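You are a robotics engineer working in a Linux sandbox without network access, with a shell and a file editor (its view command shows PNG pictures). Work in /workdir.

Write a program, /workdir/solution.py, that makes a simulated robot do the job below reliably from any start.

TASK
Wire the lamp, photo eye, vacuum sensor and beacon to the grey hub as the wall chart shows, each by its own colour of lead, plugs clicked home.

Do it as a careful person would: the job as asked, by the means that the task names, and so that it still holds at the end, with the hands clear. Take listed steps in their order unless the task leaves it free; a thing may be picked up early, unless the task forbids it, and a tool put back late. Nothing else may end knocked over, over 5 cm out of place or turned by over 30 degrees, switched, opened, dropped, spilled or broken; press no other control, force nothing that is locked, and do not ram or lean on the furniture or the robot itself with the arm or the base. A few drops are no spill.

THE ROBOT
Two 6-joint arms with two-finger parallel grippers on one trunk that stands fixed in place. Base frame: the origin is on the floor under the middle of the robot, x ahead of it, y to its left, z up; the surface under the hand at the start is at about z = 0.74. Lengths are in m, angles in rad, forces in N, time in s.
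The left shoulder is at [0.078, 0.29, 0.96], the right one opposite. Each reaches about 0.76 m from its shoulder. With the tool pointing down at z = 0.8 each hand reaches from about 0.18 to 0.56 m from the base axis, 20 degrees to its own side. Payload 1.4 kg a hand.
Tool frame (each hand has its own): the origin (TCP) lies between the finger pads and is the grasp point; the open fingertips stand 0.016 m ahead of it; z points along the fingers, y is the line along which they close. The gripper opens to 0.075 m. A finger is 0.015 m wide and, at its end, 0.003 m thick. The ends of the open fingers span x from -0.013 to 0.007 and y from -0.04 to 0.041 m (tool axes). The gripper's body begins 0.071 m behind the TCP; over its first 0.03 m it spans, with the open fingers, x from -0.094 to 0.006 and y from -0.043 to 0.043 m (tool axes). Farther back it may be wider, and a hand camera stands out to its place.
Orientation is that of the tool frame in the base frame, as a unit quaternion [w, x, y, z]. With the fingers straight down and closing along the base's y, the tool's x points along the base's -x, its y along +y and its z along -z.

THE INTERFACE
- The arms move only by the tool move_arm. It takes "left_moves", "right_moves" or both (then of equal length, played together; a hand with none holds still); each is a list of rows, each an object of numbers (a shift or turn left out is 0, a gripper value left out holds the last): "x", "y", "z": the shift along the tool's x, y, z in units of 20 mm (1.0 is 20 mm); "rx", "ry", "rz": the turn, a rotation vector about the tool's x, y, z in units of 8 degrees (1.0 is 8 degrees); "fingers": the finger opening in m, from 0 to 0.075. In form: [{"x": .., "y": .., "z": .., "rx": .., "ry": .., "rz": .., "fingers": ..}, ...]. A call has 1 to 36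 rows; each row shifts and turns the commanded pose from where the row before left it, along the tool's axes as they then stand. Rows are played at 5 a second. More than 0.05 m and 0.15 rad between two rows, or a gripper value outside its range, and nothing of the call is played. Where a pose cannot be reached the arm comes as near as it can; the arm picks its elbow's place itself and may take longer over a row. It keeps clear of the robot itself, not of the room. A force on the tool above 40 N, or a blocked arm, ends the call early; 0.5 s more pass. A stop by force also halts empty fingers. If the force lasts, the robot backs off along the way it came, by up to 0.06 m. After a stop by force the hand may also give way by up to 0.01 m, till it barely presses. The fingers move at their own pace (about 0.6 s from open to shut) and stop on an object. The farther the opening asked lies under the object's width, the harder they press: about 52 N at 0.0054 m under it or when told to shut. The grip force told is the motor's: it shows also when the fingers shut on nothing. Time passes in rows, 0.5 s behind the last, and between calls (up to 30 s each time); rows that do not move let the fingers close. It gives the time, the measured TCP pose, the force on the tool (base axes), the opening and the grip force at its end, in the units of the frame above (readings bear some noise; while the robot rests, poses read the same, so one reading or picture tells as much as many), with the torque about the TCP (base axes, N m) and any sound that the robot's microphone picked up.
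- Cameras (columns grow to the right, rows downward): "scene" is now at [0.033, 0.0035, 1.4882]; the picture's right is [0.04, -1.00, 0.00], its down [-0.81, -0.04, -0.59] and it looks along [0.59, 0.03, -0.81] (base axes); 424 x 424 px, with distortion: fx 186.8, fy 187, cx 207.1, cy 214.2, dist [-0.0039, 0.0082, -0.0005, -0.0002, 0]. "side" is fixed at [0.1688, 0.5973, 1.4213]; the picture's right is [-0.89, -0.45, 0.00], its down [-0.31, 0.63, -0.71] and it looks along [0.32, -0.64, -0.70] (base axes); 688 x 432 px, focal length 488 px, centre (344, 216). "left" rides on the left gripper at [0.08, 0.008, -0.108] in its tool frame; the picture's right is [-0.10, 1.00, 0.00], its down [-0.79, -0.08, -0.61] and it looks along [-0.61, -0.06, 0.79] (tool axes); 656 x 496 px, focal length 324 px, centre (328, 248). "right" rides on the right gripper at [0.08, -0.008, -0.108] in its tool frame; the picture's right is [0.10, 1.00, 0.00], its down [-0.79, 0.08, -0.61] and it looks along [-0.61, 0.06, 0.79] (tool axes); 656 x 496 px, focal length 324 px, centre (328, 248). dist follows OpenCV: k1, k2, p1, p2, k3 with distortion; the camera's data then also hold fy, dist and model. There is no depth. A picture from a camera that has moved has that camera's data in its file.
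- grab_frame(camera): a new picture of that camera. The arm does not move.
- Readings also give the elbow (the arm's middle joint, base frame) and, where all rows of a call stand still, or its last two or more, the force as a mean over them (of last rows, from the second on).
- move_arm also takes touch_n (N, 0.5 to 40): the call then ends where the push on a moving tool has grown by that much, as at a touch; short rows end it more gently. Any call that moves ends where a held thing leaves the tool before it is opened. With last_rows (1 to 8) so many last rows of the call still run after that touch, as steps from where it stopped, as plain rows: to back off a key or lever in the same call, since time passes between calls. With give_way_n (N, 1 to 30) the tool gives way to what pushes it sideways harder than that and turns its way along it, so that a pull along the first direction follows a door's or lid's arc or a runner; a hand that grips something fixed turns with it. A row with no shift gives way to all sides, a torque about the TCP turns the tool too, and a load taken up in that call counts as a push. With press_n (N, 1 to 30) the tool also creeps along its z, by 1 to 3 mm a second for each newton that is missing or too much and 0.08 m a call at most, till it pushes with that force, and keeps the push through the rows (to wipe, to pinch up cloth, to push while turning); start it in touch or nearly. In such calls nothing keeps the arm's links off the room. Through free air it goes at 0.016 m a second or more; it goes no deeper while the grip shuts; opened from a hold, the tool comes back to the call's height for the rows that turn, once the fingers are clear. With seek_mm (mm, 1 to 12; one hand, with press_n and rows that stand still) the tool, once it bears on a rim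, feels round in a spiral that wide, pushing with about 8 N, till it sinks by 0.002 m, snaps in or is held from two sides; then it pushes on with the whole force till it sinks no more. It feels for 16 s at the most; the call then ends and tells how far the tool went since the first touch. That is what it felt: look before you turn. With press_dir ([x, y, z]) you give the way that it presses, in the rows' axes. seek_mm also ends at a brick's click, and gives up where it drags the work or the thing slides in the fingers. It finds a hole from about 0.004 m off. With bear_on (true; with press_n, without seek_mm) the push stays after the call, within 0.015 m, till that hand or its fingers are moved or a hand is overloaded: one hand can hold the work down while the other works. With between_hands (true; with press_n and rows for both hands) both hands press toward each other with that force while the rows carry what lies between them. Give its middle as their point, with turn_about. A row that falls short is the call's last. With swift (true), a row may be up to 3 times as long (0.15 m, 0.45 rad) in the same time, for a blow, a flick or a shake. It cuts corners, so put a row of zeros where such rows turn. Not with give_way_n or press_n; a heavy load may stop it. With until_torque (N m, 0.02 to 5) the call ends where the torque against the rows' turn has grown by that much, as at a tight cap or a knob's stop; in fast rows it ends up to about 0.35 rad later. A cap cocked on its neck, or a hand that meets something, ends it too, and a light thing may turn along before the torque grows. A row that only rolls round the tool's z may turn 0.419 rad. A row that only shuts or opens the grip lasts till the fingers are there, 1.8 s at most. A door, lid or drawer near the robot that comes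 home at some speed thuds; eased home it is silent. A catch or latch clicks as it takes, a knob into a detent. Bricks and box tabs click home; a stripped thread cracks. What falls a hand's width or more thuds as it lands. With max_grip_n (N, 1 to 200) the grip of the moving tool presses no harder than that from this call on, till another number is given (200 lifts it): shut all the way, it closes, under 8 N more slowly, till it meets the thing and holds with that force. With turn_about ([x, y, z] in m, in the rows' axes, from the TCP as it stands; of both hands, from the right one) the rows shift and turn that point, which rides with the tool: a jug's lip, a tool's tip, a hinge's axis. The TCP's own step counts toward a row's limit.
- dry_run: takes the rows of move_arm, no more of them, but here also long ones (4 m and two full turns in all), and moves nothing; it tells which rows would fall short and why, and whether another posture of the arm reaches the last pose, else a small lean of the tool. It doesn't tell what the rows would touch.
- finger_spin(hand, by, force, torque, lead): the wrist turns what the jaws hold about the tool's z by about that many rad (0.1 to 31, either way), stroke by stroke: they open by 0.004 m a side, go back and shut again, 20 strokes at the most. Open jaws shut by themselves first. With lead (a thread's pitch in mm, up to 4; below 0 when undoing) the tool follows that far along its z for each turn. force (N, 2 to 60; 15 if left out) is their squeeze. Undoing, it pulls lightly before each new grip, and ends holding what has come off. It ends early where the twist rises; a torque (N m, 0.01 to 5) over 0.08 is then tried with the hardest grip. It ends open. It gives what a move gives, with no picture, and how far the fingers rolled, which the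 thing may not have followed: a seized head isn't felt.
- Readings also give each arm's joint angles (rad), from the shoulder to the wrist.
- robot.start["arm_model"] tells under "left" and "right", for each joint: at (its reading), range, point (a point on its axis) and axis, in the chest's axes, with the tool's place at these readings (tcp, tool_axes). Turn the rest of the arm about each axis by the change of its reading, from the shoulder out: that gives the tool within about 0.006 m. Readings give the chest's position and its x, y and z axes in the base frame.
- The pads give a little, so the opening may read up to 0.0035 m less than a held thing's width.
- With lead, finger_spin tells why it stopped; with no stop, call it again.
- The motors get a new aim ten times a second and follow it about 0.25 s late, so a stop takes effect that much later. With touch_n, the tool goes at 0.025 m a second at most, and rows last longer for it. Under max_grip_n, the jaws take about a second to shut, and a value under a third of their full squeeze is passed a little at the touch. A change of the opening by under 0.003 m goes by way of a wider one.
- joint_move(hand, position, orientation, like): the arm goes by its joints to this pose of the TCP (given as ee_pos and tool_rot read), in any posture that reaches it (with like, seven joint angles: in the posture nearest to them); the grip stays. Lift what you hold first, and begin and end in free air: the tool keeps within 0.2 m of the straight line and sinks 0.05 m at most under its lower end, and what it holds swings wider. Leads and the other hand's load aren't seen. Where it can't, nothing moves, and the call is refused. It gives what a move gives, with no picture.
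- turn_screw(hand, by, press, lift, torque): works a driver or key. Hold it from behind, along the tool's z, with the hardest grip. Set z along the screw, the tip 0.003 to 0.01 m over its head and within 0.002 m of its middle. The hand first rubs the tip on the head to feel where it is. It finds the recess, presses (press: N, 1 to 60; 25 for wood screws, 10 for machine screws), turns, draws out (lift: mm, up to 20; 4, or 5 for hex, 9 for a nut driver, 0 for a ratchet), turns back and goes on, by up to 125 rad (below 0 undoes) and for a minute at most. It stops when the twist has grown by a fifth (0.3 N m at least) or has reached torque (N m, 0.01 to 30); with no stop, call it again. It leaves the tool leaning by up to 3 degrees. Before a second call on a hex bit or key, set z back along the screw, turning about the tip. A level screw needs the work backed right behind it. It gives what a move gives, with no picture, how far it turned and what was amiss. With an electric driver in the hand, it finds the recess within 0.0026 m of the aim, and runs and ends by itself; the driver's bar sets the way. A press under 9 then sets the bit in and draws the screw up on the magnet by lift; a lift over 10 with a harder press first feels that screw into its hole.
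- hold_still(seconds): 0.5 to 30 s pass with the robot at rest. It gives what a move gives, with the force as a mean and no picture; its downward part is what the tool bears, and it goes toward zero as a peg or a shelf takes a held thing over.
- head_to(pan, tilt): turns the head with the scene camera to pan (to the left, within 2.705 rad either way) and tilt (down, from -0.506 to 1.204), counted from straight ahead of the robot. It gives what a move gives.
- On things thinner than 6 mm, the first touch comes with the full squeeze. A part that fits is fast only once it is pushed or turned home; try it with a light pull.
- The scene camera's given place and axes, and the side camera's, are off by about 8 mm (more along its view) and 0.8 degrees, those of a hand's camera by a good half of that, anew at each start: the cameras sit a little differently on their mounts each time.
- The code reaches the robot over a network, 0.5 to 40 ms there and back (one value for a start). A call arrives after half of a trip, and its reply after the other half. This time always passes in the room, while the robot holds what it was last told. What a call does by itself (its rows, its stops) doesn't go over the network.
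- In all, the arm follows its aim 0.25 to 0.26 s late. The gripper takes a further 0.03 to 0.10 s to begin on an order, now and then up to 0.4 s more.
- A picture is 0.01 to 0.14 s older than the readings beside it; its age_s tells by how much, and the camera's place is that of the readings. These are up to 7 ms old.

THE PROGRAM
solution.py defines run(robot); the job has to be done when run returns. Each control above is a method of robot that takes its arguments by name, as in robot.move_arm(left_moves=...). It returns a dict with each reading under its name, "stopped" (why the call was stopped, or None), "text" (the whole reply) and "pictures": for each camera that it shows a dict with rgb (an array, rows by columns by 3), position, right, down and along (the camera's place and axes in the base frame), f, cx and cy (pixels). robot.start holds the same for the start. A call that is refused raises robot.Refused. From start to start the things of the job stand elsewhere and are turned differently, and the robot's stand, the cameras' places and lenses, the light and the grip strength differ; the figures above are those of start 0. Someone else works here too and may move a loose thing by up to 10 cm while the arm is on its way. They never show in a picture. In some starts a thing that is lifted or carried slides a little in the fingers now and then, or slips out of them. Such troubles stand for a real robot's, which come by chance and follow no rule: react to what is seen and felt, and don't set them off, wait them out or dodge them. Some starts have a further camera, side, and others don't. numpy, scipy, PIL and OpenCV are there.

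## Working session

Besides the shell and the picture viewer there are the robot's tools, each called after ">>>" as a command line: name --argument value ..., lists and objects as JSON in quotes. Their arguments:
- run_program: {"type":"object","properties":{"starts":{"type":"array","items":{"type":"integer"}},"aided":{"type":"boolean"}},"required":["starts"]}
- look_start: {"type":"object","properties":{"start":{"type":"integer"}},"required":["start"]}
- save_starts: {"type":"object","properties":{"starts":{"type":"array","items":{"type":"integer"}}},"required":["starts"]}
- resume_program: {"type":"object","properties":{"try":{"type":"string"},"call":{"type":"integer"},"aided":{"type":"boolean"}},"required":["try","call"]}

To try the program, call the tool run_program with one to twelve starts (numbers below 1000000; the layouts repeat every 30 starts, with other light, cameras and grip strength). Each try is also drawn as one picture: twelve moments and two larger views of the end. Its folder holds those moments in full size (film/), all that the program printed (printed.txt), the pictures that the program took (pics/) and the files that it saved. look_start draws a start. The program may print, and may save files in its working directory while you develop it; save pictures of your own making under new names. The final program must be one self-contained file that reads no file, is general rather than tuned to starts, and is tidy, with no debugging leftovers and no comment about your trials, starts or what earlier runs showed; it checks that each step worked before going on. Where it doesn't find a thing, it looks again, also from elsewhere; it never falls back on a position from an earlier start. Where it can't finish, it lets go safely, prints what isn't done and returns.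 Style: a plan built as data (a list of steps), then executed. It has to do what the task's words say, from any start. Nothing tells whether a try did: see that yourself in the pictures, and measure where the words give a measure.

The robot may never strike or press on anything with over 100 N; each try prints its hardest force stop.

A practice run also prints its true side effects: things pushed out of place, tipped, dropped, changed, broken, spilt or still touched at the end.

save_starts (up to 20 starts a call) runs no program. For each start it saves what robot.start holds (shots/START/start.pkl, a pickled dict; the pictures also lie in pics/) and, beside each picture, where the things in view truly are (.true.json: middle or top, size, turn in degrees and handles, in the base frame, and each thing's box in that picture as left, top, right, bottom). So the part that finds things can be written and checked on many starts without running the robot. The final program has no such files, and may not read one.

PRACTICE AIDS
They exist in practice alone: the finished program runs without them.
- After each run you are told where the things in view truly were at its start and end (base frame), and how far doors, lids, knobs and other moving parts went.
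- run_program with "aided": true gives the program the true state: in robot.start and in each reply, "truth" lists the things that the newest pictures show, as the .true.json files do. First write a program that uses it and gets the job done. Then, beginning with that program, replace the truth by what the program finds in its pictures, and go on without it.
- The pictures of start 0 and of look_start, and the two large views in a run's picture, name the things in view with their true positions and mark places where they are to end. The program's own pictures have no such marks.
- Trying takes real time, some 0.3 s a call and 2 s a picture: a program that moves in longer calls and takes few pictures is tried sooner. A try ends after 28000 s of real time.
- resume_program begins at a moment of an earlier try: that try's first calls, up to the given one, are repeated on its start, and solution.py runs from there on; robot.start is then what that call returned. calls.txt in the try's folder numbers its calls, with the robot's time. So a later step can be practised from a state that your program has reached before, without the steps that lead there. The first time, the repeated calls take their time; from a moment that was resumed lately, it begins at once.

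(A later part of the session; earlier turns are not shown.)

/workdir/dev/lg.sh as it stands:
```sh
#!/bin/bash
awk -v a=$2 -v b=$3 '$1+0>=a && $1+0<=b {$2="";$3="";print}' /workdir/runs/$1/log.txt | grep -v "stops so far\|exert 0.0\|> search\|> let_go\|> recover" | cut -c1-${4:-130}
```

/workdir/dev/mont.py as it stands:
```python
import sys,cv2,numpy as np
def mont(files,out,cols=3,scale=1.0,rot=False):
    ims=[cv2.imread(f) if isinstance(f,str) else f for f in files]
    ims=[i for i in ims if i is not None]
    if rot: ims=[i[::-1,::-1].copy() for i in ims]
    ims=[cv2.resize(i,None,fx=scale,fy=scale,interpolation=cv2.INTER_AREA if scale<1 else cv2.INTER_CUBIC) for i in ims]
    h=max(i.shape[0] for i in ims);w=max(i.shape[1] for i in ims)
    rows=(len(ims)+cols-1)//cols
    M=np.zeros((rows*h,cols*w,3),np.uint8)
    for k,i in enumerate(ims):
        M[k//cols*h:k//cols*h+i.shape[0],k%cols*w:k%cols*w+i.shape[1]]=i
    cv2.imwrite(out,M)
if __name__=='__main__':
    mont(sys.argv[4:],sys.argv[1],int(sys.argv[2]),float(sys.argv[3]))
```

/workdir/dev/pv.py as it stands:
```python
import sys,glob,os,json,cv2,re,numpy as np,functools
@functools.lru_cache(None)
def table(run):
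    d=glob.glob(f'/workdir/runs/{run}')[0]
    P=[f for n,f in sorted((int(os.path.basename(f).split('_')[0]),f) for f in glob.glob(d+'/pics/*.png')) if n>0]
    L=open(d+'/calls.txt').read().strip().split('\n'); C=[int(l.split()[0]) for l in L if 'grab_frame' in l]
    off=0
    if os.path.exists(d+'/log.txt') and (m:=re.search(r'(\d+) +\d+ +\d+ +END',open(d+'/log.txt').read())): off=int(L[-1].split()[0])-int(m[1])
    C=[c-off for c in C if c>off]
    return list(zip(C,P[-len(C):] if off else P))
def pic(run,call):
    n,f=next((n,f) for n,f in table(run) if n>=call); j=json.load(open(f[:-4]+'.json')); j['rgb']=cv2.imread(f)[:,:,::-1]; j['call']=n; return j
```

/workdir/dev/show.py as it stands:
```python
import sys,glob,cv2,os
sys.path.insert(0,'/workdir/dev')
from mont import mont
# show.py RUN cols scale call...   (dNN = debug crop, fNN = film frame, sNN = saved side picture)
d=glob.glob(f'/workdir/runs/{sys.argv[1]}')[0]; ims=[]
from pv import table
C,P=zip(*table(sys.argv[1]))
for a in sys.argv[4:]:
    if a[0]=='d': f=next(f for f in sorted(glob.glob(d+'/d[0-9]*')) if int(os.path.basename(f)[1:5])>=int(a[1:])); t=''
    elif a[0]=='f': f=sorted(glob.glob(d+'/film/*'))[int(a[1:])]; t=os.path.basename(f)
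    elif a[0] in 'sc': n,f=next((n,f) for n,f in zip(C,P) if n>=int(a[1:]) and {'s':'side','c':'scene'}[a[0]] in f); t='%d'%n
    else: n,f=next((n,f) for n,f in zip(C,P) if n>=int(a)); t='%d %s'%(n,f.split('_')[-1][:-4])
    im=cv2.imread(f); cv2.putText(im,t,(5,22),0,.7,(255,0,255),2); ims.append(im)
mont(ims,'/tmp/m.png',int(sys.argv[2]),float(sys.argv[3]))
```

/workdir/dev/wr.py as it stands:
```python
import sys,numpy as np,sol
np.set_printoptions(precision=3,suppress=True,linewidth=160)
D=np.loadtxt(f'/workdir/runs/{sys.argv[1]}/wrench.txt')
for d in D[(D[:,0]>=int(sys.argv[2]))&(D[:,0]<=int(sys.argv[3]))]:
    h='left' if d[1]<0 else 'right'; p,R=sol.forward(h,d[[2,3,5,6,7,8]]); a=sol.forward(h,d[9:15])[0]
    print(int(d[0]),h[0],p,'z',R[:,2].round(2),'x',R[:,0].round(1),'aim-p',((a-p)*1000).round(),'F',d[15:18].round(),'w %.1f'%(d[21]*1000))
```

>>> run_program --starts '[241,257,251,269,250,268,242,243,244,246,247,259]'

```text
start 241: the program ran to its end; ended at 1115 s after 870 calls; force stops 0; side effects: none; picture: runs/049_start241/film.png
truly, at the start (base frame, m): yellow lead middle [0.299, -0.244, 0.742]; yellow plug middle [0.337, -0.114, 0.747], turned -24.0 degrees; yellow plug middle [0.295, -0.109, 0.747], turned -109.0 degrees; red lead middle [0.343, 0.211, 0.742]; red plug middle [0.333, 0.076, 0.747], turned 134.0 degrees; red plug middle [0.292, 0.086, 0.747], turned 16.0 degrees; green lead middle [0.42, 0.247, 0.742]; green plug middle [0.43, 0.113, 0.747], turned 168.0 degrees; green plug middle [0.389, 0.116, 0.747], turned 17.0 degrees; blue lead middle [0.452, -0.166, 0.742]; blue plug middle [0.427, -0.033, 0.747], turned 7.0 degrees; blue plug middle [0.387, -0.047, 0.747], turned -149.0 degrees
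truly, at the end (base frame, m): yellow lead middle [0.278, 0.05, 0.799]; yellow plug middle [0.225, 0.154, 0.797], turned 20.0 degrees; yellow plug middle [0.225, 0.045, 0.789], turned 99.0 degrees; red lead middle [0.208, 0.136, 0.799]; red plug middle [0.224, 0.27, 0.797], turned -140.0 degrees; green lead middle [0.249, -0.189, 0.838]; green plug middle [0.224, -0.338, 0.787], turned -175.0 degrees; blue lead middle [0.281, -0.2, 0.797]; blue plug middle [0.225, -0.22, 0.793], turned 104.0 degrees; blue plug middle [0.225, -0.106, 0.789], turned -48.0 degrees; spare suction cup middle [0.284, 0.785, 1.058], turned 0.0 degrees

start 257: the program ran to its end; ended at 698 s after 526 calls; force stops 0; side effects: none; picture: runs/049_start257/film.png
truly, at the start (base frame, m): yellow lead middle [0.291, -0.187, 0.742]; yellow plug middle [0.341, -0.064, 0.747], turned -27.0 degrees; yellow plug middle [0.301, -0.05, 0.747], turned -76.0 degrees; red lead middle [0.317, 0.305, 0.742]; red plug middle [0.343, 0.172, 0.747], turned 23.0 degrees; red plug middle [0.3, 0.173, 0.747], turned 28.0 degrees; green lead middle [0.345, 0.178, 0.743]; green plug middle [0.33, 0.039, 0.747], turned -10.0 degrees; green plug middle [0.293, 0.059, 0.747], turned -9.0 degrees; blue lead middle [0.444, -0.15, 0.742]; blue plug middle [0.453, -0.015, 0.747], turned -8.0 degrees; blue plug middle [0.411, -0.019, 0.747], turned -164.0 degrees
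truly, at the end (base frame, m): yellow lead middle [0.299, 0.191, 0.798]; yellow plug middle [0.225, 0.256, 0.796], turned 70.0 degrees; yellow plug middle [0.225, 0.145, 0.788], turned 102.0 degrees; red lead middle [0.241, 0.241, 0.807]; red plug middle [0.224, 0.096, 0.789], turned 114.0 degrees; red plug middle [0.225, 0.37, 0.796], turned -85.0 degrees; green lead middle [0.22, -0.122, 0.806]; green plug middle [0.224, 0.045, 0.789], turned 77.0 degrees; green plug middle [0.225, -0.238, 0.787], turned 60.0 degrees; blue lead middle [0.282, -0.101, 0.807]; blue plug middle [0.225, -0.005, 0.788], turned -19.0 degrees; blue plug middle [0.225, -0.12, 0.792], turned 88.0 degrees

start 251: the program ran to its end; ended at 1551 s after 1144 calls; force stops 1, the hardest at 84 N; side effects: none; picture: runs/049_start251/film.png
truly, at the start (base frame, m): yellow lead middle [0.332, -0.144, 0.745]; yellow plug middle [0.307, -0.012, 0.747], turned 13.0 degrees; yellow plug middle [0.267, -0.032, 0.747], turned 50.0 degrees; red lead middle [0.348, 0.199, 0.744]; red plug middle [0.325, 0.068, 0.747], turned -15.0 degrees; red plug middle [0.289, 0.077, 0.747], turned -22.0 degrees; green lead middle [0.412, 0.319, 0.743]; green plug middle [0.437, 0.184, 0.747], turned 170.0 degrees; green plug middle [0.401, 0.188, 0.748], turned -22.0 degrees; blue lead middle [0.394, -0.042, 0.742]; blue plug middle [0.444, 0.083, 0.747], turned -43.0 degrees; blue plug middle [0.403, 0.094, 0.747], turned -157.0 degrees
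truly, at the end (base frame, m): yellow lead middle [0.249, 0.128, 0.789]; yellow plug middle [0.316, 0.007, 0.751], turned -36.0 degrees; yellow plug middle [0.225, 0.255, 0.796], turned -6.0 degrees; red lead middle [0.268, 0.214, 0.832]; red plug middle [0.207, 0.034, 0.803], turned -148.0 degrees; red plug middle [0.225, 0.369, 0.799], turned -38.0 degrees; green lead middle [0.224, -0.108, 0.804]; green plug middle [0.225, -0.237, 0.787], turned -56.0 degrees; green plug middle [0.225, 0.044, 0.789], turned -23.0 degrees; blue lead middle [0.254, 0.006, 0.796]; blue plug middle [0.225, -0.005, 0.789], turned -70.0 degrees; blue plug middle [0.225, -0.119, 0.795], turned 124.0 degrees

start 269: the program ran to its end; ended at 727 s after 546 calls; force stops 0; side effects: none; picture: runs/049_start269/film.png
truly, at the start (base frame, m): yellow lead middle [0.289, -0.219, 0.742]; yellow plug middle [0.306, -0.09, 0.747], turned -7.0 degrees; yellow plug middle [0.276, -0.085, 0.747], turned -27.0 degrees; red lead middle [0.323, 0.248, 0.743]; red plug middle [0.321, 0.113, 0.747], turned 170.0 degrees; red plug middle [0.281, 0.12, 0.747], turned 165.0 degrees; green lead middle [0.378, 0.25, 0.743]; green plug middle [0.422, 0.123, 0.747], turned 12.0 degrees; green plug middle [0.38, 0.115, 0.747], turned 13.0 degrees; blue lead middle [0.349, -0.101, 0.742]; blue plug middle [0.373, 0.032, 0.747], turned -22.0 degrees; blue plug middle [0.331, 0.033, 0.747], turned -161.0 degrees
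truly, at the end (base frame, m): yellow lead middle [0.226, 0.065, 0.846]; yellow plug middle [0.225, 0.204, 0.797], turned 52.0 degrees; yellow plug middle [0.225, 0.095, 0.788], turned 110.0 degrees; red lead middle [0.23, 0.142, 0.849]; red plug middle [0.225, 0.045, 0.788], turned -147.0 degrees; red plug middle [0.225, 0.318, 0.797], turned -97.0 degrees; green lead middle [0.209, -0.113, 0.841]; green plug middle [0.224, -0.288, 0.787], turned -121.0 degrees; green plug middle [0.225, -0.004, 0.788], turned 139.0 degrees; blue lead middle [0.295, -0.125, 0.804]; blue plug middle [0.225, -0.17, 0.792], turned 113.0 degrees; blue plug middle [0.225, -0.055, 0.788], turned 16.0 degrees

start 250: the program ran to its end; ended at 696 s after 498 calls; force stops 0; side effects: none; picture: runs/049_start250/film.png
truly, at the start (base frame, m): yellow lead middle [0.517, -0.151, 0.742]; yellow plug middle [0.524, -0.016, 0.747], turned -163.0 degrees; yellow plug middle [0.483, -0.021, 0.747], turned -59.0 degrees; red lead middle [0.533, 0.307, 0.742]; red plug middle [0.524, 0.173, 0.747], turned 147.0 degrees; red plug middle [0.483, 0.182, 0.747], turned 5.0 degrees; green lead middle [0.68, 0.367, 0.742]; green plug middle [0.635, 0.24, 0.747], turned 144.0 degrees; green plug middle [0.598, 0.26, 0.747], turned -6.0 degrees; blue lead middle [0.59, -0.046, 0.742]; blue plug middle [0.66, 0.07, 0.747], turned -39.0 degrees; blue plug middle [0.621, 0.086, 0.747], turned 168.0 degrees
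truly, at the end (base frame, m): yellow lead middle [0.347, 0.258, 0.826]; yellow plug middle [0.426, 0.305, 0.796], turned -137.0 degrees; yellow plug middle [0.424, 0.195, 0.789], turned -70.0 degrees; red lead middle [0.464, 0.302, 0.798]; red plug middle [0.425, 0.42, 0.796], turned -127.0 degrees; red plug middle [0.425, 0.145, 0.788], turned -144.0 degrees; green lead middle [0.383, -0.047, 0.821]; green plug middle [0.424, 0.095, 0.789], turned -133.0 degrees; green plug middle [0.425, -0.188, 0.786], turned 31.0 degrees; blue lead middle [0.365, 0.008, 0.792]; blue plug middle [0.424, -0.07, 0.793], turned -164.0 degrees; blue plug middle [0.425, 0.045, 0.788], turned -85.0 degrees

start 268: the program ran to its end; ended at 854 s after 630 calls; force stops 0; side effects: none; picture: runs/049_start268/film.png
truly, at the start (base frame, m): yellow lead middle [0.498, -0.274, 0.742]; yellow plug middle [0.537, -0.144, 0.747], turned -25.0 degrees; yellow plug middle [0.495, -0.139, 0.747], turned -110.0 degrees; red lead middle [0.5, 0.125, 0.742]; red plug middle [0.535, -0.005, 0.747], turned 166.0 degrees; red plug middle [0.493, -0.01, 0.747], turned 24.0 degrees; green lead middle [0.591, 0.262, 0.742]; green plug middle [0.596, 0.128, 0.747], turned 166.0 degrees; green plug middle [0.554, 0.133, 0.747], turned 16.0 degrees; blue lead middle [0.669, -0.132, 0.742]; blue plug middle [0.618, -0.007, 0.747], turned 18.0 degrees; blue plug middle [0.582, -0.029, 0.747], turned -138.0 degrees
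truly, at the end (base frame, m): yellow lead middle [0.345, 0.1, 0.856]; yellow plug middle [0.424, 0.155, 0.796], turned -93.0 degrees; yellow plug middle [0.425, 0.045, 0.788], turned 3.0 degrees; red lead middle [0.366, 0.137, 0.831]; red plug middle [0.425, 0.27, 0.796], turned 54.0 degrees; red plug middle [0.425, -0.005, 0.788], turned -92.0 degrees; green lead middle [0.388, -0.202, 0.857]; green plug middle [0.425, -0.338, 0.786], turned 83.0 degrees; green plug middle [0.425, -0.055, 0.788], turned 49.0 degrees; blue lead middle [0.501, -0.177, 0.829]; blue plug middle [0.425, -0.22, 0.792], turned 79.0 degrees; blue plug middle [0.425, -0.105, 0.788], turned -173.0 degrees

start 242: the program ran to its end; ended at 716 s after 524 calls; force stops 0; side effects: none; picture: runs/049_start242/film.png
truly, at the start (base frame, m): yellow lead middle [0.433, -0.162, 0.742]; yellow plug middle [0.47, -0.036, 0.747], turned -23.0 degrees; yellow plug middle [0.43, -0.025, 0.747], turned -71.0 degrees; red lead middle [0.461, 0.236, 0.742]; red plug middle [0.48, 0.102, 0.747], turned 159.0 degrees; red plug middle [0.438, 0.103, 0.747], turned 16.0 degrees; green lead middle [0.626, 0.279, 0.742]; green plug middle [0.574, 0.155, 0.747], turned 141.0 degrees; green plug middle [0.538, 0.177, 0.747], turned -9.0 degrees; blue lead middle [0.591, -0.095, 0.742]; blue plug middle [0.627, 0.036, 0.747], turned -19.0 degrees; blue plug middle [0.585, 0.041, 0.747], turned -175.0 degrees
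truly, at the end (base frame, m): yellow lead middle [0.41, 0.217, 0.808]; yellow plug middle [0.375, 0.255, 0.796], turned -135.0 degrees; yellow plug middle [0.375, 0.145, 0.788], turned 39.0 degrees; red lead middle [0.416, 0.247, 0.8]; red plug middle [0.375, 0.37, 0.796], turned -110.0 degrees; red plug middle [0.375, 0.095, 0.788], turned -179.0 degrees; green lead middle [0.35, -0.094, 0.845]; green plug middle [0.375, 0.045, 0.788], turned -10.0 degrees; green plug middle [0.375, -0.238, 0.786], turned -56.0 degrees; blue lead middle [0.303, -0.07, 0.795]; blue plug middle [0.375, -0.12, 0.792], turned -73.0 degrees; blue plug middle [0.374, -0.005, 0.788], turned 7.0 degrees

start 243: the program ran to its end; ended at 811 s after 593 calls; force stops 0; side effects: none; picture: runs/049_start243/film.png
truly, at the start (base frame, m): yellow lead middle [0.354, -0.082, 0.744]; yellow plug middle [0.372, 0.052, 0.747], turned 177.0 degrees; yellow plug middle [0.332, 0.051, 0.747], turned 178.0 degrees; red lead middle [0.324, 0.323, 0.742]; red plug middle [0.358, 0.2, 0.747], turned -169.0 degrees; red plug middle [0.319, 0.185, 0.747], turned 30.0 degrees; green lead middle [0.511, 0.26, 0.742]; green plug middle [0.507, 0.125, 0.747], turned 162.0 degrees; green plug middle [0.466, 0.132, 0.747], turned 12.0 degrees; blue lead middle [0.373, -0.087, 0.744]; blue plug middle [0.451, 0.013, 0.747], turned -18.0 degrees; blue plug middle [0.42, 0.049, 0.747], turned -30.0 degrees
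truly, at the end (base frame, m): yellow lead middle [0.34, 0.165, 0.815]; yellow plug middle [0.275, 0.255, 0.796], turned 27.0 degrees; yellow plug middle [0.275, 0.145, 0.788], turned 54.0 degrees; red lead middle [0.282, 0.225, 0.8]; red plug middle [0.274, 0.095, 0.788], turned -174.0 degrees; red plug middle [0.275, 0.37, 0.796], turned -106.0 degrees; green lead middle [0.293, -0.104, 0.848]; green plug middle [0.274, -0.238, 0.786], turned 134.0 degrees; green plug middle [0.275, 0.045, 0.788], turned -87.0 degrees; blue lead middle [0.324, -0.116, 0.799]; blue plug middle [0.276, -0.005, 0.789], turned -18.0 degrees; blue plug middle [0.275, -0.12, 0.792], turned 9.0 degrees

start 244: the program ran to its end; ended at 822 s after 608 calls; force stops 0; side effects: none; picture: runs/049_start244/film.png
truly, at the start (base frame, m): yellow lead middle [0.377, -0.285, 0.742]; yellow plug middle [0.417, -0.166, 0.747], turned -39.0 degrees; yellow plug middle [0.379, -0.147, 0.747], turned -76.0 degrees; red lead middle [0.375, 0.241, 0.742]; red plug middle [0.411, 0.12, 0.747], turned -166.0 degrees; red plug middle [0.373, 0.103, 0.747], turned 33.0 degrees; green lead middle [0.466, 0.138, 0.742]; green plug middle [0.435, 0.007, 0.747], turned 151.0 degrees; green plug middle [0.397, 0.023, 0.747], turned -1.0 degrees; blue lead middle [0.498, -0.143, 0.742]; blue plug middle [0.565, -0.026, 0.747], turned -34.0 degrees; blue plug middle [0.526, -0.011, 0.747], turned 170.0 degrees
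truly, at the end (base frame, m): yellow lead middle [0.362, 0.025, 0.808]; yellow plug middle [0.325, 0.045, 0.788], turned 117.0 degrees; yellow plug middle [0.326, 0.154, 0.797], turned 101.0 degrees; red lead middle [0.328, 0.126, 0.807]; red plug middle [0.325, -0.005, 0.788], turned -154.0 degrees; red plug middle [0.325, 0.27, 0.796], turned -127.0 degrees; green lead middle [0.349, -0.192, 0.793]; green plug middle [0.325, -0.338, 0.786], turned 110.0 degrees; green plug middle [0.326, -0.055, 0.789], turned -112.0 degrees; blue lead middle [0.385, -0.196, 0.803]; blue plug middle [0.324, -0.105, 0.788], turned -3.0 degrees; blue plug middle [0.325, -0.22, 0.792], turned 100.0 degrees

start 246: the program ran to its end; ended at 618 s after 475 calls; force stops 0; side effects: none; picture: runs/049_start246/film.png
truly, at the start (base frame, m): yellow lead middle [0.33, -0.115, 0.742]; yellow plug middle [0.369, 0.01, 0.747], turned -27.0 degrees; yellow plug middle [0.329, 0.023, 0.747], turned -64.0 degrees; red lead middle [0.399, 0.336, 0.745]; red plug middle [0.38, 0.212, 0.747], turned -23.0 degrees; red plug middle [0.337, 0.208, 0.747], turned -20.0 degrees; green lead middle [0.438, 0.355, 0.746]; green plug middle [0.502, 0.243, 0.747], turned 29.0 degrees; green plug middle [0.46, 0.222, 0.747], turned 13.0 degrees; blue lead middle [0.442, -0.081, 0.742]; blue plug middle [0.492, 0.045, 0.747], turned -25.0 degrees; blue plug middle [0.451, 0.054, 0.747], turned 178.0 degrees
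truly, at the end (base frame, m): yellow lead middle [0.276, 0.169, 0.854]; yellow plug middle [0.276, 0.304, 0.797], turned 19.0 degrees; yellow plug middle [0.275, 0.194, 0.788], turned 65.0 degrees; red lead middle [0.28, 0.24, 0.846]; red plug middle [0.275, 0.145, 0.788], turned -123.0 degrees; red plug middle [0.275, 0.417, 0.797], turned -84.0 degrees; green lead middle [0.266, -0.008, 0.84]; green plug middle [0.274, -0.187, 0.787], turned -40.0 degrees; green plug middle [0.275, 0.096, 0.788], turned 82.0 degrees; blue lead middle [0.346, -0.049, 0.798]; blue plug middle [0.275, 0.045, 0.788], turned 63.0 degrees; blue plug middle [0.275, -0.07, 0.792], turned 124.0 degrees

start 247: the program ran to its end; ended at 744 s after 543 calls; force stops 0; side effects: none; picture: runs/049_start247/film.png
truly, at the start (base frame, m): yellow lead middle [0.351, -0.171, 0.742]; yellow plug middle [0.373, -0.038, 0.747], turned -17.0 degrees; yellow plug middle [0.331, -0.038, 0.747], turned -102.0 degrees; red lead middle [0.326, 0.279, 0.742]; red plug middle [0.368, 0.162, 0.747], turned -160.0 degrees; red plug middle [0.331, 0.141, 0.747], turned 46.0 degrees; green lead middle [0.414, 0.305, 0.742]; green plug middle [0.454, 0.176, 0.747], turned -179.0 degrees; green plug middle [0.413, 0.17, 0.747], turned 31.0 degrees; blue lead middle [0.453, -0.131, 0.742]; blue plug middle [0.517, -0.012, 0.747], turned -32.0 degrees; blue plug middle [0.477, 0.002, 0.747], turned 172.0 degrees
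truly, at the end (base frame, m): yellow lead middle [0.353, 0.14, 0.798]; yellow plug middle [0.275, 0.205, 0.796], turned 120.0 degrees; yellow plug middle [0.274, 0.095, 0.789], turned 112.0 degrees; red lead middle [0.294, 0.183, 0.805]; red plug middle [0.274, 0.045, 0.788], turned 95.0 degrees; red plug middle [0.275, 0.32, 0.796], turned -108.0 degrees; green lead middle [0.291, -0.16, 0.835]; green plug middle [0.274, -0.288, 0.787], turned 175.0 degrees; green plug middle [0.275, -0.005, 0.788], turned -94.0 degrees; blue lead middle [0.347, -0.147, 0.797]; blue plug middle [0.276, -0.055, 0.788], turned 67.0 degrees; blue plug middle [0.275, -0.17, 0.792], turned 99.0 degrees

start 259: the program ran to its end; ended at 732 s after 523 calls; force stops 0; side effects: none; picture: runs/049_start259/film.png
truly, at the start (base frame, m): yellow lead middle [0.432, -0.217, 0.742]; yellow plug middle [0.482, -0.098, 0.747], turned -36.0 degrees; yellow plug middle [0.444, -0.08, 0.747], turned -74.0 degrees; red lead middle [0.465, 0.226, 0.744]; red plug middle [0.481, 0.09, 0.748], turned -115.0 degrees; red plug middle [0.433, 0.096, 0.747], turned 176.0 degrees; green lead middle [0.469, 0.11, 0.742]; green plug middle [0.551, 0.003, 0.747], turned 150.0 degrees; green plug middle [0.514, -0.017, 0.747], turned 58.0 degrees; blue lead middle [0.61, -0.21, 0.742]; blue plug middle [0.599, -0.075, 0.747], turned 1.0 degrees; blue plug middle [0.558, -0.085, 0.747], turned -156.0 degrees
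truly, at the end (base frame, m): yellow lead middle [0.301, 0.098, 0.873]; yellow plug middle [0.374, 0.155, 0.797], turned -11.0 degrees; yellow plug middle [0.374, 0.045, 0.789], turned -11.0 degrees; red lead middle [0.388, 0.136, 0.805]; red plug middle [0.375, 0.27, 0.796], turned 25.0 degrees; red plug middle [0.375, -0.005, 0.788], turned -163.0 degrees; green lead middle [0.373, -0.174, 0.82]; green plug middle [0.375, -0.338, 0.786], turned 83.0 degrees; green plug middle [0.375, -0.055, 0.788], turned 36.0 degrees; blue lead middle [0.315, -0.174, 0.791]; blue plug middle [0.375, -0.22, 0.792], turned -125.0 degrees; blue plug middle [0.375, -0.105, 0.788], turned 2.0 degrees
```

```bash
cd /workdir; cp -r src src_v10; python3 dev/sm.py '049*' | cut -c1-420
```

```text
049_start241 
  67 red: Pr111 H Sllam.* Pr111 H SlX2.* 
  167 yellow: Pr-105 H SlX1..* tw Pr-90/s14.5 H Sleye.* tw 
  271 blue: Pl111 H Srvac.* tw Pl-90 H SrX4.* tw 
  398 green: Pr111 H SlX3.* P DRAGl110/s0.0 Pr90/s-6.0 DOWN Pl-90 H Srbea.* T tw !601:[right hand is held back] tw tw tw tw tw tw !862:[not done: a lead may still touch robot] I 
  END 870 calls 1115s real 1537s missing [] 
049_start242 
  71 red: Pr111 H SlX2.* Pr111/s14.5 DOWN Pr111 H Sllam.* 
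  189 yellow: Pr-55/s-6.0 DOWN Pr-90 H SlX1.* Pr111 H Sleye.* 
  304 blue: Pl-105 H SrX4.* Pl-90 H Srvac.* 
  400 green: Pl-105 H SrX3.* Pl-70/s-6.0 DOWN Pl-90 H Srbea.* T I 
  END 524 calls 716s real 1068s missing [] 
049_start243 
  69 red: Pr111 H Sllam.* Pl-105 H SrX2.* 
  164 yellow: Pr-90 H SlX1.* tw Pl-90/s3.0 DOWN P DRAGl110/s0.0 Pl-90/s3.0 DOWN Pl-90/s3.0 DOWN Pr-90 H Sleye.* 
  340 blue: Pl-90 H Srvac.* Pl111 H SrX4.* 
  435 green: Pr111 H SlX3.* P DRAGl110/s0.0 Pr-90/s3.0 DOWN Pl-90 H Srbea.* T I 
  END 593 calls 811s real 1182s missing [] 
049_start244 
  65 green: Pr111 H SlX3.* Pr-90/s3.0 DOWN Pr-90/s3.0 DOWN Pr-90/s3.0 DOWN Pl-90 H Srbea.* 
  219 red: Pr-105 H Sllam.* Pr111 H SlX2.* 
  318 yellow: Pl-105 H SrX1.* Pr90/s3.0 DOWN Pr111 H Sleye.* tw 
  451 blue: Pl111 H Srvac.* P DRAGl90/s0.0 Pl111 H SrX4.* T I 
  END 608 calls 822s real 1191s missing [] 
049_start246 
  63 red: Pr111 H Sllam.* Pr111 H SlX2.* 
  160 yellow: Pr-90 H SlX1.* tw Pr-105 H Sleye.* 
  267 blue: Pl-105 H Srvac.* Pl111 H SrX4.* 
  360 green: Pr-105 H SlX3.* Pl-105 H Srbea.* T I 
  END 475 calls 618s real 993s missing [] 
049_start247 
  67 red: Pr111 H Sllam.* Pr111 H SlX2.* 
  157 yellow: Pl111 H SrX1.* Pl-90/s3.0 DOWN Pl-90/s3.0 DOWN Pr-105 H Sleye.* tw 
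  304 blue: Pl111 H Srvac.* Pl-105 H SrX4.* 
  405 green: Pr111 H SlX3.* Pl-55/s3.0 DOWN Pl-105 H Srbea.* T I 
  END 543 calls 744s real 1129s missing [] 
049_start250 
  61 red: Pl90/s-6.0 DOWN Pr111 H SlX2.* Pr111 H Sllam.* 
  184 yellow: Pr-90 !193:[right hand is held back] Pr-90 H SlX1.* Pr-90 H Sleye.* 
  304 blue: Pl-105 H SrX4.* Pl-55/s-6.0 Slvac.* 
  390 green: Pl-105 H Srbea.* Pl-90 H SrX3.* T I 
  END 498 calls 696s real 1001s missing [] 
049_start251 
  61 red: Pr111 H Sllam.* Pr111 H SlX2.* 
  157 yellow: Pr-105 H SlX1.* tw Pr-90/s14.5 H Sleye.* tw 
  264 blue: Pl-105 H Srvac..* tw Pl-105 H SrX4.* tw 
  374 green: Pr-105 H SlX3.* Pl-70/s3.0 DOWN Pl-105 H Srbea <466 heard: pop, pop>...... !531:[plug does not click home in beacon] DOWN Pr90/s-6.0 <557 stopped in row 2 (right hand): the force on the to> !557:[stopped in row 2 (right hand): force on tool] P !566:[green plug is no longer where it was] Pr60/s-6.0 !580:[right hand is held back] Pr60/s3.0 DOWN P DRAGr-90/s0.0 Pr-90/s3.0 DOWN Pl111 H Srbea...... !771:[plug
  933 yellow: Pr-105 H DOWN Pr-120 H Sleye !1021:[left hand is held back] Sleye !1024:[left hand is held back] Sleye !1031:[left hand is held back] DOWN Pr-90 H Sleye.* tw Pr90/s-6.0 DOWN Pr111 DOWN !1142:[Traceback (most recent call last):] !1142:[KeyboardInterrupt] 
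  END 1144 calls 1551s real 2701s missing [('red', 'X2'), ('yellow', 'X1')] 
049_start257 
  64 red: Pr111 H Sllam.* Pr111 H SlX2.* 
  160 green: Pr111 H SlX3.* Pr-70/s-6.0 DOWN Pl-70/s3.0 DOWN Pl-90 H Srbea.* 
  290 yellow: Pr-105 H SlX1.* tw Pr-90/s14.5 H Sleye.* tw 
  389 blue: Pl111 H Srvac.* Pl111 H SrX4.* tw T I 
  END 526 calls 698s real 1049s missing [] 
049_start259 
  65 red: Pr111 H SlX2.* Pr-90 H Sllam.* 
  168 yellow: Pl-105 H SrX1.* Pr-70/s3.0 DOWN Pr-105 H Sleye.* 
  287 blue: Pl125 H SrX4.* Pl-90 H Srvac.* 
  391 green: Pr-105 H SlX3.* Pr-70/s-6.0 DOWN Pl-90 H Srbea.* T I 
  END 523 calls 732s real 1094s missing [] 
049_start268 
  70 red: Pr111 H SlX2.* Pr-105 H Sllam.* 
  171 yellow: Pr-105 H SlX1.* Pr-70/s-6.0 DOWN Pr-105 H Sleye...* 
  319 blue: P DRAGr90/s0.0 Pl111 H SrX4.* Pl111 H Srvac.* 
  445 green: Pl-105 H SrX3.* Pr-70/s-6.0 DOWN P DRAGr90/s0.0 Pr-70/s-6.0 DOWN Pl-105 H Srbea.* T I 
  END 630 calls 854s real 1208s missing [] 
049_start269 
  73 red: Pr111 H Sllam.* Pr111 H SlX2.* 
  168 yellow: Pr-105 H SlX1.* tw Pr-105 H Sleye.* tw 
  278 blue: P DRAGl90/s0.0 Pl111 H Srvac.* tw Pl111 H SrX4.* tw 
  402 green: Pr111 H SlX3.* Pl-70/s3.0 DOWN Pl-105 H Srbea.* T I 
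  END 546 calls 728s real 1089s missing [] 
```

```bash
cd /workdir; python3 dev/sm.py '049_start251' | sed -n 5p | cut -c400-1200; dev/lg.sh 049_start251 425 560 150 | grep -v "fit share\|exert"; cd dev; python3 wr.py 049_start251 458 472;  python3 wr.py 049_start251 543 558
```

```text
rbea...... !771:[plug does not click home in beacon] DOWN Pl-90 !785:[left hand is held back] Pr90/s3.0 DOWN HANG <829 he
432   grip left w 12.8 F [-1.7 0.8 0.2] at [0.402 0.173 0.757] z [ 0.34 -0.01 -0.94]
434   held left a -64.6 s 1.6 off -1.4 w 12.8
434   > put_down left {'beacon': 5}
439   > pick green {'beacon': 5}
441   seen g [0.331 0.203 0.748] yaw 45
441   grasp left cost 0.3 s 17.5 open 27 a -105 roll 0 [0.331 0.203 0.748]
450   grip left w 12.8 F [-0.6 0.8 2.2] at [0.344 0.215 0.761] z [-0.18 -0.18 -0.97]
452   held left a -102.1 s 17.0 off -6.6 w 12.8
452   > pass_over left [0.014 0.375 1.808 1.176 0.99 0.753] -0.003 -0.140 [-0.707 0.707 0. ]
454   held left a -102.1 s 17.1 off -6.4 w 12.8
462   grip right w 12.8 F [-1.7 -1.9 -0.1] at [0.318 0.147 0.923] z [ 0.62 0.64 -0.44]
465   > seat right beacon .
466   TEXT ['heard: pop, pop']
469   held right a -9.0 s -2.9 off 0.7 w 12.8
472   held right a -9.6 s -3.7 off 0.8 w 12.8
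483   rub F [-0.9 0.5 5.4] pin [-0.1 1.5 -0.2]
489   anchor right lag 3.0 moved [ 0.5 0.3 -0.4]
490   held right a -9.9 s -3.7 off 0.8 w 12.8
504   rub F [-1.9 0.4 2.3] pin [-0.2 0.8 3.2]
510   anchor right lag 2.8 moved [ 0.6 0.9 -0.6]
511   held right a -10.0 s -3.7 off 0.9 w 12.8
525   rub F [-1.5 1.1 6. ] pin [ 0.2 1.2 -0.1]
531   anchor right lag 2.6 moved [ 0.5 1.2 -0.4]
532   > put_down right {'beacon': 5}
537   > pick green {'beacon': 5}
539   seen yy
541   seen y
543   seen
545   seen
547   seen yyg [0.305 0.016 0.745] yaw 132
549   grasp right cost 4.6 s -6.0 open 27 a 90 roll 0 [0.304 0.015 0.746]
557   TEXT ['stopped in row 2 (right hand): the force on the tool passed its limit at 84 N (the readings are from after the stop); the commanded pose 
560   > pick green {'beacon': 5}
459 r [0.316 0.152 0.959] z [ 0.67  0.66 -0.35] x [-0.3 -0.2 -0.9] aim-p [ 2.  1. -3.] F [-1. -1.  0.] w 40.0
460 r [0.325 0.161 0.948] z [ 0.66  0.66 -0.35] x [-0.3 -0.2 -0.9] aim-p [4. 3. 1.] F [-2. -2.  0.] w 40.0
461 r [0.326 0.162 0.948] z [ 0.66  0.66 -0.35] x [-0.3 -0.2 -0.9] aim-p [3. 3. 2.] F [-3. -1. -0.] w 40.0
462 r [0.326 0.163 0.949] z [ 0.66  0.67 -0.35] x [-0.3 -0.2 -0.9] aim-p [3. 2. 1.] F [-2. -2. -0.] w 12.8
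463 l [0.35  0.179 0.928] z [-0.12 -0.52 -0.85] x [-0.7 -0.5  0.4] aim-p [0. 1. 1.] F [ 1. -0.  0.] w 29.6
464 l [0.355 0.202 0.963] z [-0.12 -0.52 -0.85] x [-0.7 -0.5  0.4] aim-p [2. 3. 1.] F [-2. -1. -0.] w 29.6
465 l [0.298 0.355 0.983] z [ 0.07  0.03 -1.  ] x [-1.   0.  -0.1] aim-p [1. 3. 1.] F [ 2. -1.  1.] w 29.6
466 r [ 0.227 -0.223  0.912] z [ 0.02 -0.07 -1.  ] x [-0.4 -0.9  0.1] aim-p [ -5. -10.   2.] F [ 1.  3. -0.] w 12.8
467 r [ 0.224 -0.227  0.854] z [ 0.02 -0.09 -1.  ] x [-0.4 -0.9  0.1] aim-p [-2. -5. -1.] F [-1.  0.  1.] w 12.8
468 r [ 0.223 -0.228  0.833] z [ 0.01 -0.1  -1.  ] x [-0.4 -0.9  0.1] aim-p [ 0. -4. -0.] F [-1. -1.  1.] w 12.8
470 r [ 0.222 -0.233  0.825] z [ 0.01 -0.13 -0.99] x [-0.4 -0.9  0.1] aim-p [-2. -3. -1.] F [1. 0. 1.] w 12.8
471 r [ 0.22  -0.231  0.824] z [ 0.01 -0.13 -0.99] x [-0.4 -0.9  0.1] aim-p [-3. -3. -0.] F [ 1.  0. -0.] w 12.8
544 r [0.374 0.094 0.879] z [ 0.34 -0.11 -0.93] x [ 0.8 -0.5  0.3] aim-p [2. 0. 7.] F [1. 3. 0.] w 74.4
546 r [ 0.286 -0.088  0.867] z [-0.26 -0.   -0.96] x [-1.  -0.   0.3] aim-p [1. 1. 3.] F [ 2.  2. -1.] w 74.4
548 r [ 0.35  -0.005  0.881] z [-0.08  0.3  -0.95] x [-0.5  0.8  0.3] aim-p [-1.  1.  2.] F [ 1.  0. -0.] w 74.4
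550 r [0.325 0.026 0.846] z [ 0.08  0.05 -1.  ] x [-0.7  0.7 -0. ] aim-p [-0. -0. -4.] F [-0. -1.  1.] w 26.8
551 r [0.327 0.029 0.795] z [ 0.08  0.06 -0.99] x [-0.7  0.7 -0. ] aim-p [-3. -3. -7.] F [0. 0. 1.] w 26.8
553 r [0.325 0.026 0.787] z [ 0.08  0.05 -1.  ] x [-0.7  0.8 -0. ] aim-p [-2. -3. -6.] F [0. 0. 2.] w 26.8
554 r [0.325 0.026 0.772] z [ 0.08  0.04 -1.  ] x [-0.6  0.8 -0. ] aim-p [-3. -3. -7.] F [0. 0. 2.] w 26.8
555 r [0.326 0.026 0.77 ] z [ 0.08  0.04 -1.  ] x [-0.6  0.8 -0. ] aim-p [-1. -0. -5.] F [-1. -1.  2.] w 26.8
556 r [0.325 0.026 0.766] z [ 0.08  0.04 -1.  ] x [-0.6  0.8 -0. ] aim-p [-1. -0. -6.] F [-0. -1.  1.] w 26.8
557 r [0.345 0.03  0.768] z [ 0.14  0.05 -0.99] x [-0.6  0.8 -0. ] aim-p [-21.  -4.  -7.] F [-3. -3.  0.] w 1.6
558 r [0.345 0.03  0.768] z [ 0.14  0.05 -0.99] x [-0.6  0.8 -0. ] aim-p [0. 0. 0.] F [1. 0. 2.] w 29.6
```

```bash
cd /workdir/dev; python3 show.py 049_start251 3 0.8 422 440 453 457 468 470 538 545 562
```

```text
(no output)
```

View /tmp/m.png

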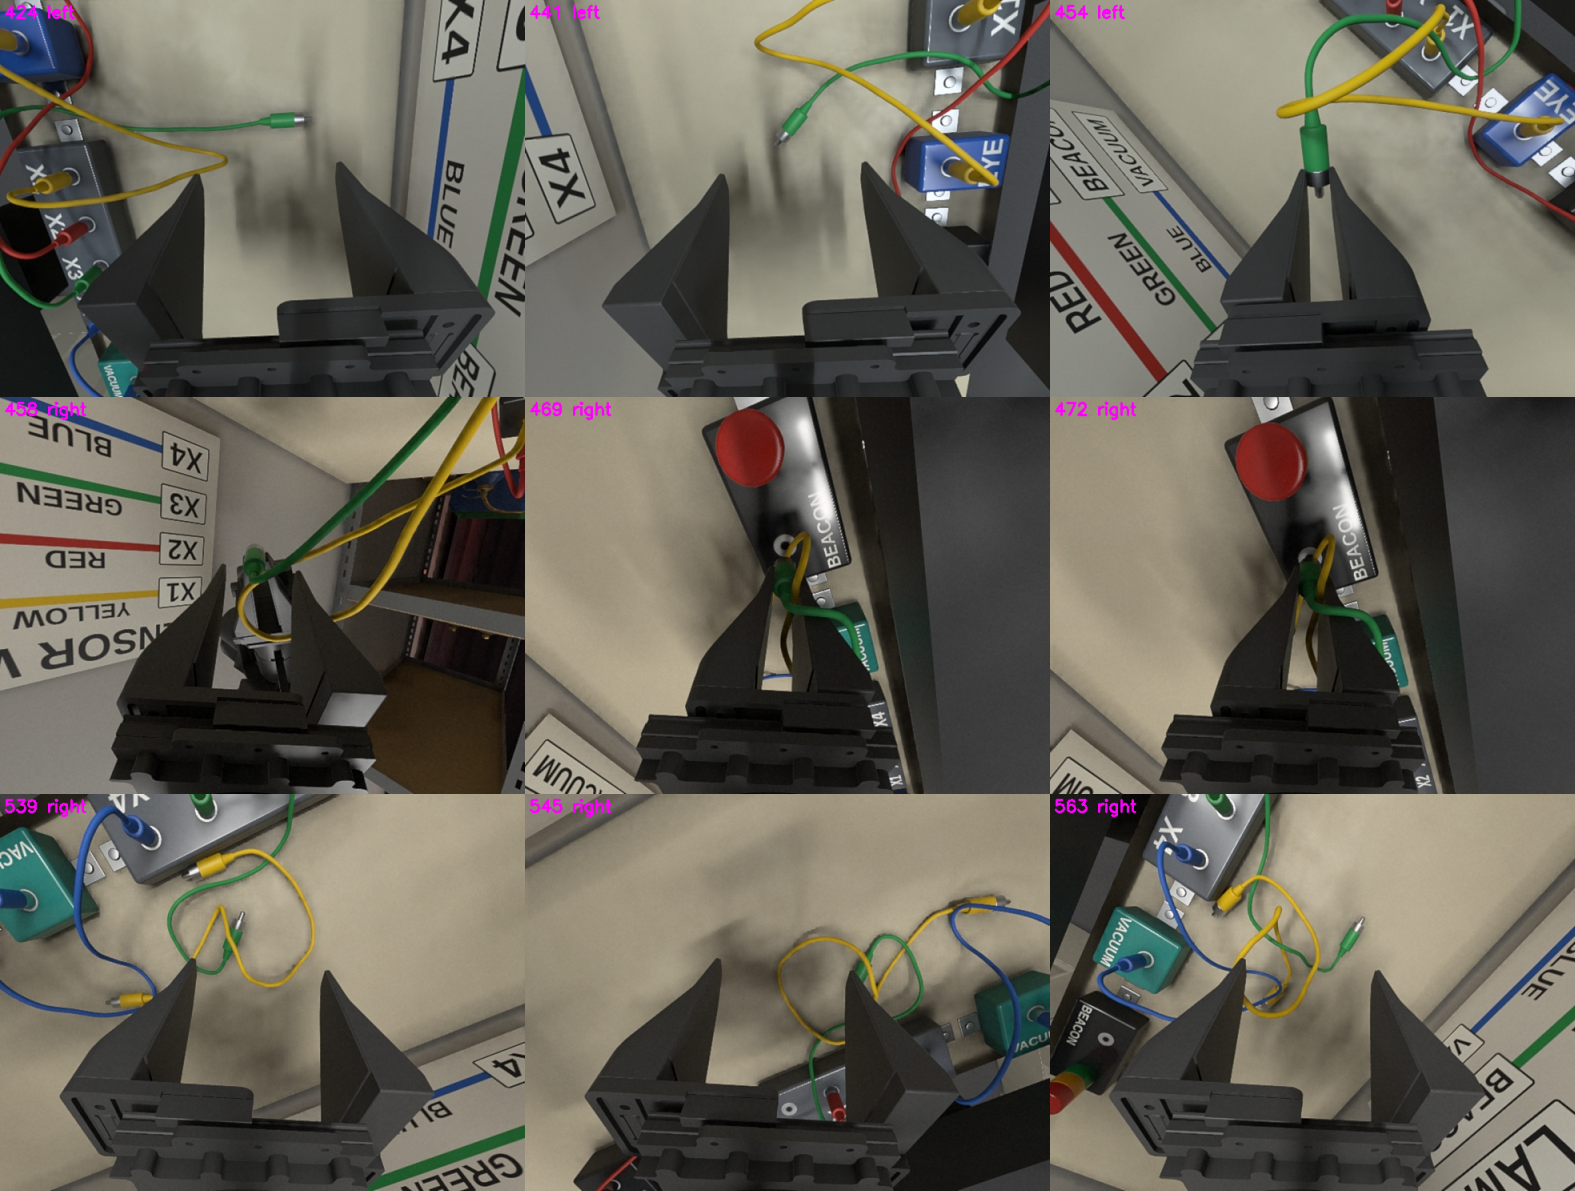

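```bash
cd /workdir; dev/lg.sh 049_start251 374 424 150 | grep -v "fit share\|exert"; cd dev; python3 show.py 049_start251 3 0.8 375 379 385 390 393 405; python3 - <<'E'
import cv2,numpy as np
from pv import table
C,P=zip(*table('049_start251'))
f=[p for n,p in zip(C,P) if n in (424,441)]
a=cv2.imread('/tmp/m.png'); w=a.shape[1]//2
b=np.hstack([cv2.resize(cv2.imread(f[0])[60:330,0:400],(w,530),interpolation=cv2.INTER_CUBIC),cv2.resize(cv2.imread(f[1])[0:270,256:656],(a.shape[1]-w,530),interpolation=cv2.INTER_CUBIC)])
cv2.imwrite('/tmp/m.png',np.vstack([a,b]))
E
```

```text
374   > connect green X3 beacon
374   > pick green {'X3': 0, 'beacon': 5}
375   anchor right lag 7.9 moved [ 0.2 -0.4 0.1]
378   seen gg [0.289 0.135 0.748] yaw -51 [0.402 0.187 0.746] yaw -35
378   grasp right cost 1.5 s 17.5 open 27 a -105 roll 0 [0.289 0.135 0.748]
386   grip right w 13.2 F [-0.3 -0.5 0.1] at [0.301 0.12 0.757] z [-0.17 0.2 -0.96]
388   held right a -101.3 s 17.5 off 0.2 w 13.2
388   > pass_over right [0.739 0.77 1.319 0.752 0.857 1.683] -0.002 0.000 [0.707 0.707 0. ]
390   held right a -101.4 s 17.9 off 0.9 w 13.2
400   grip left w 12.8 F [-0.9 -0. 0. ] at [0.31 0.169 0.932] z [ 0.61 -0.61 -0.51]
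403   > seat left X3 .
407   held left a -0.5 s -2.3 off -1.2 w 12.8
409   held left a -0.4 s -1.9 off -1.4 w 12.8
417   TEXT ['heard: snap']
421   > pick green {'beacon': 5}
422   anchor left lag 7.7 moved [-0.2 -0.1 -0.3]
424   seen g [0.406 0.174 0.746] yaw -1
424   grasp left cost 4.7 s 3.0 open 27 a -70 roll 0 [0.406 0.174 0.746]
```

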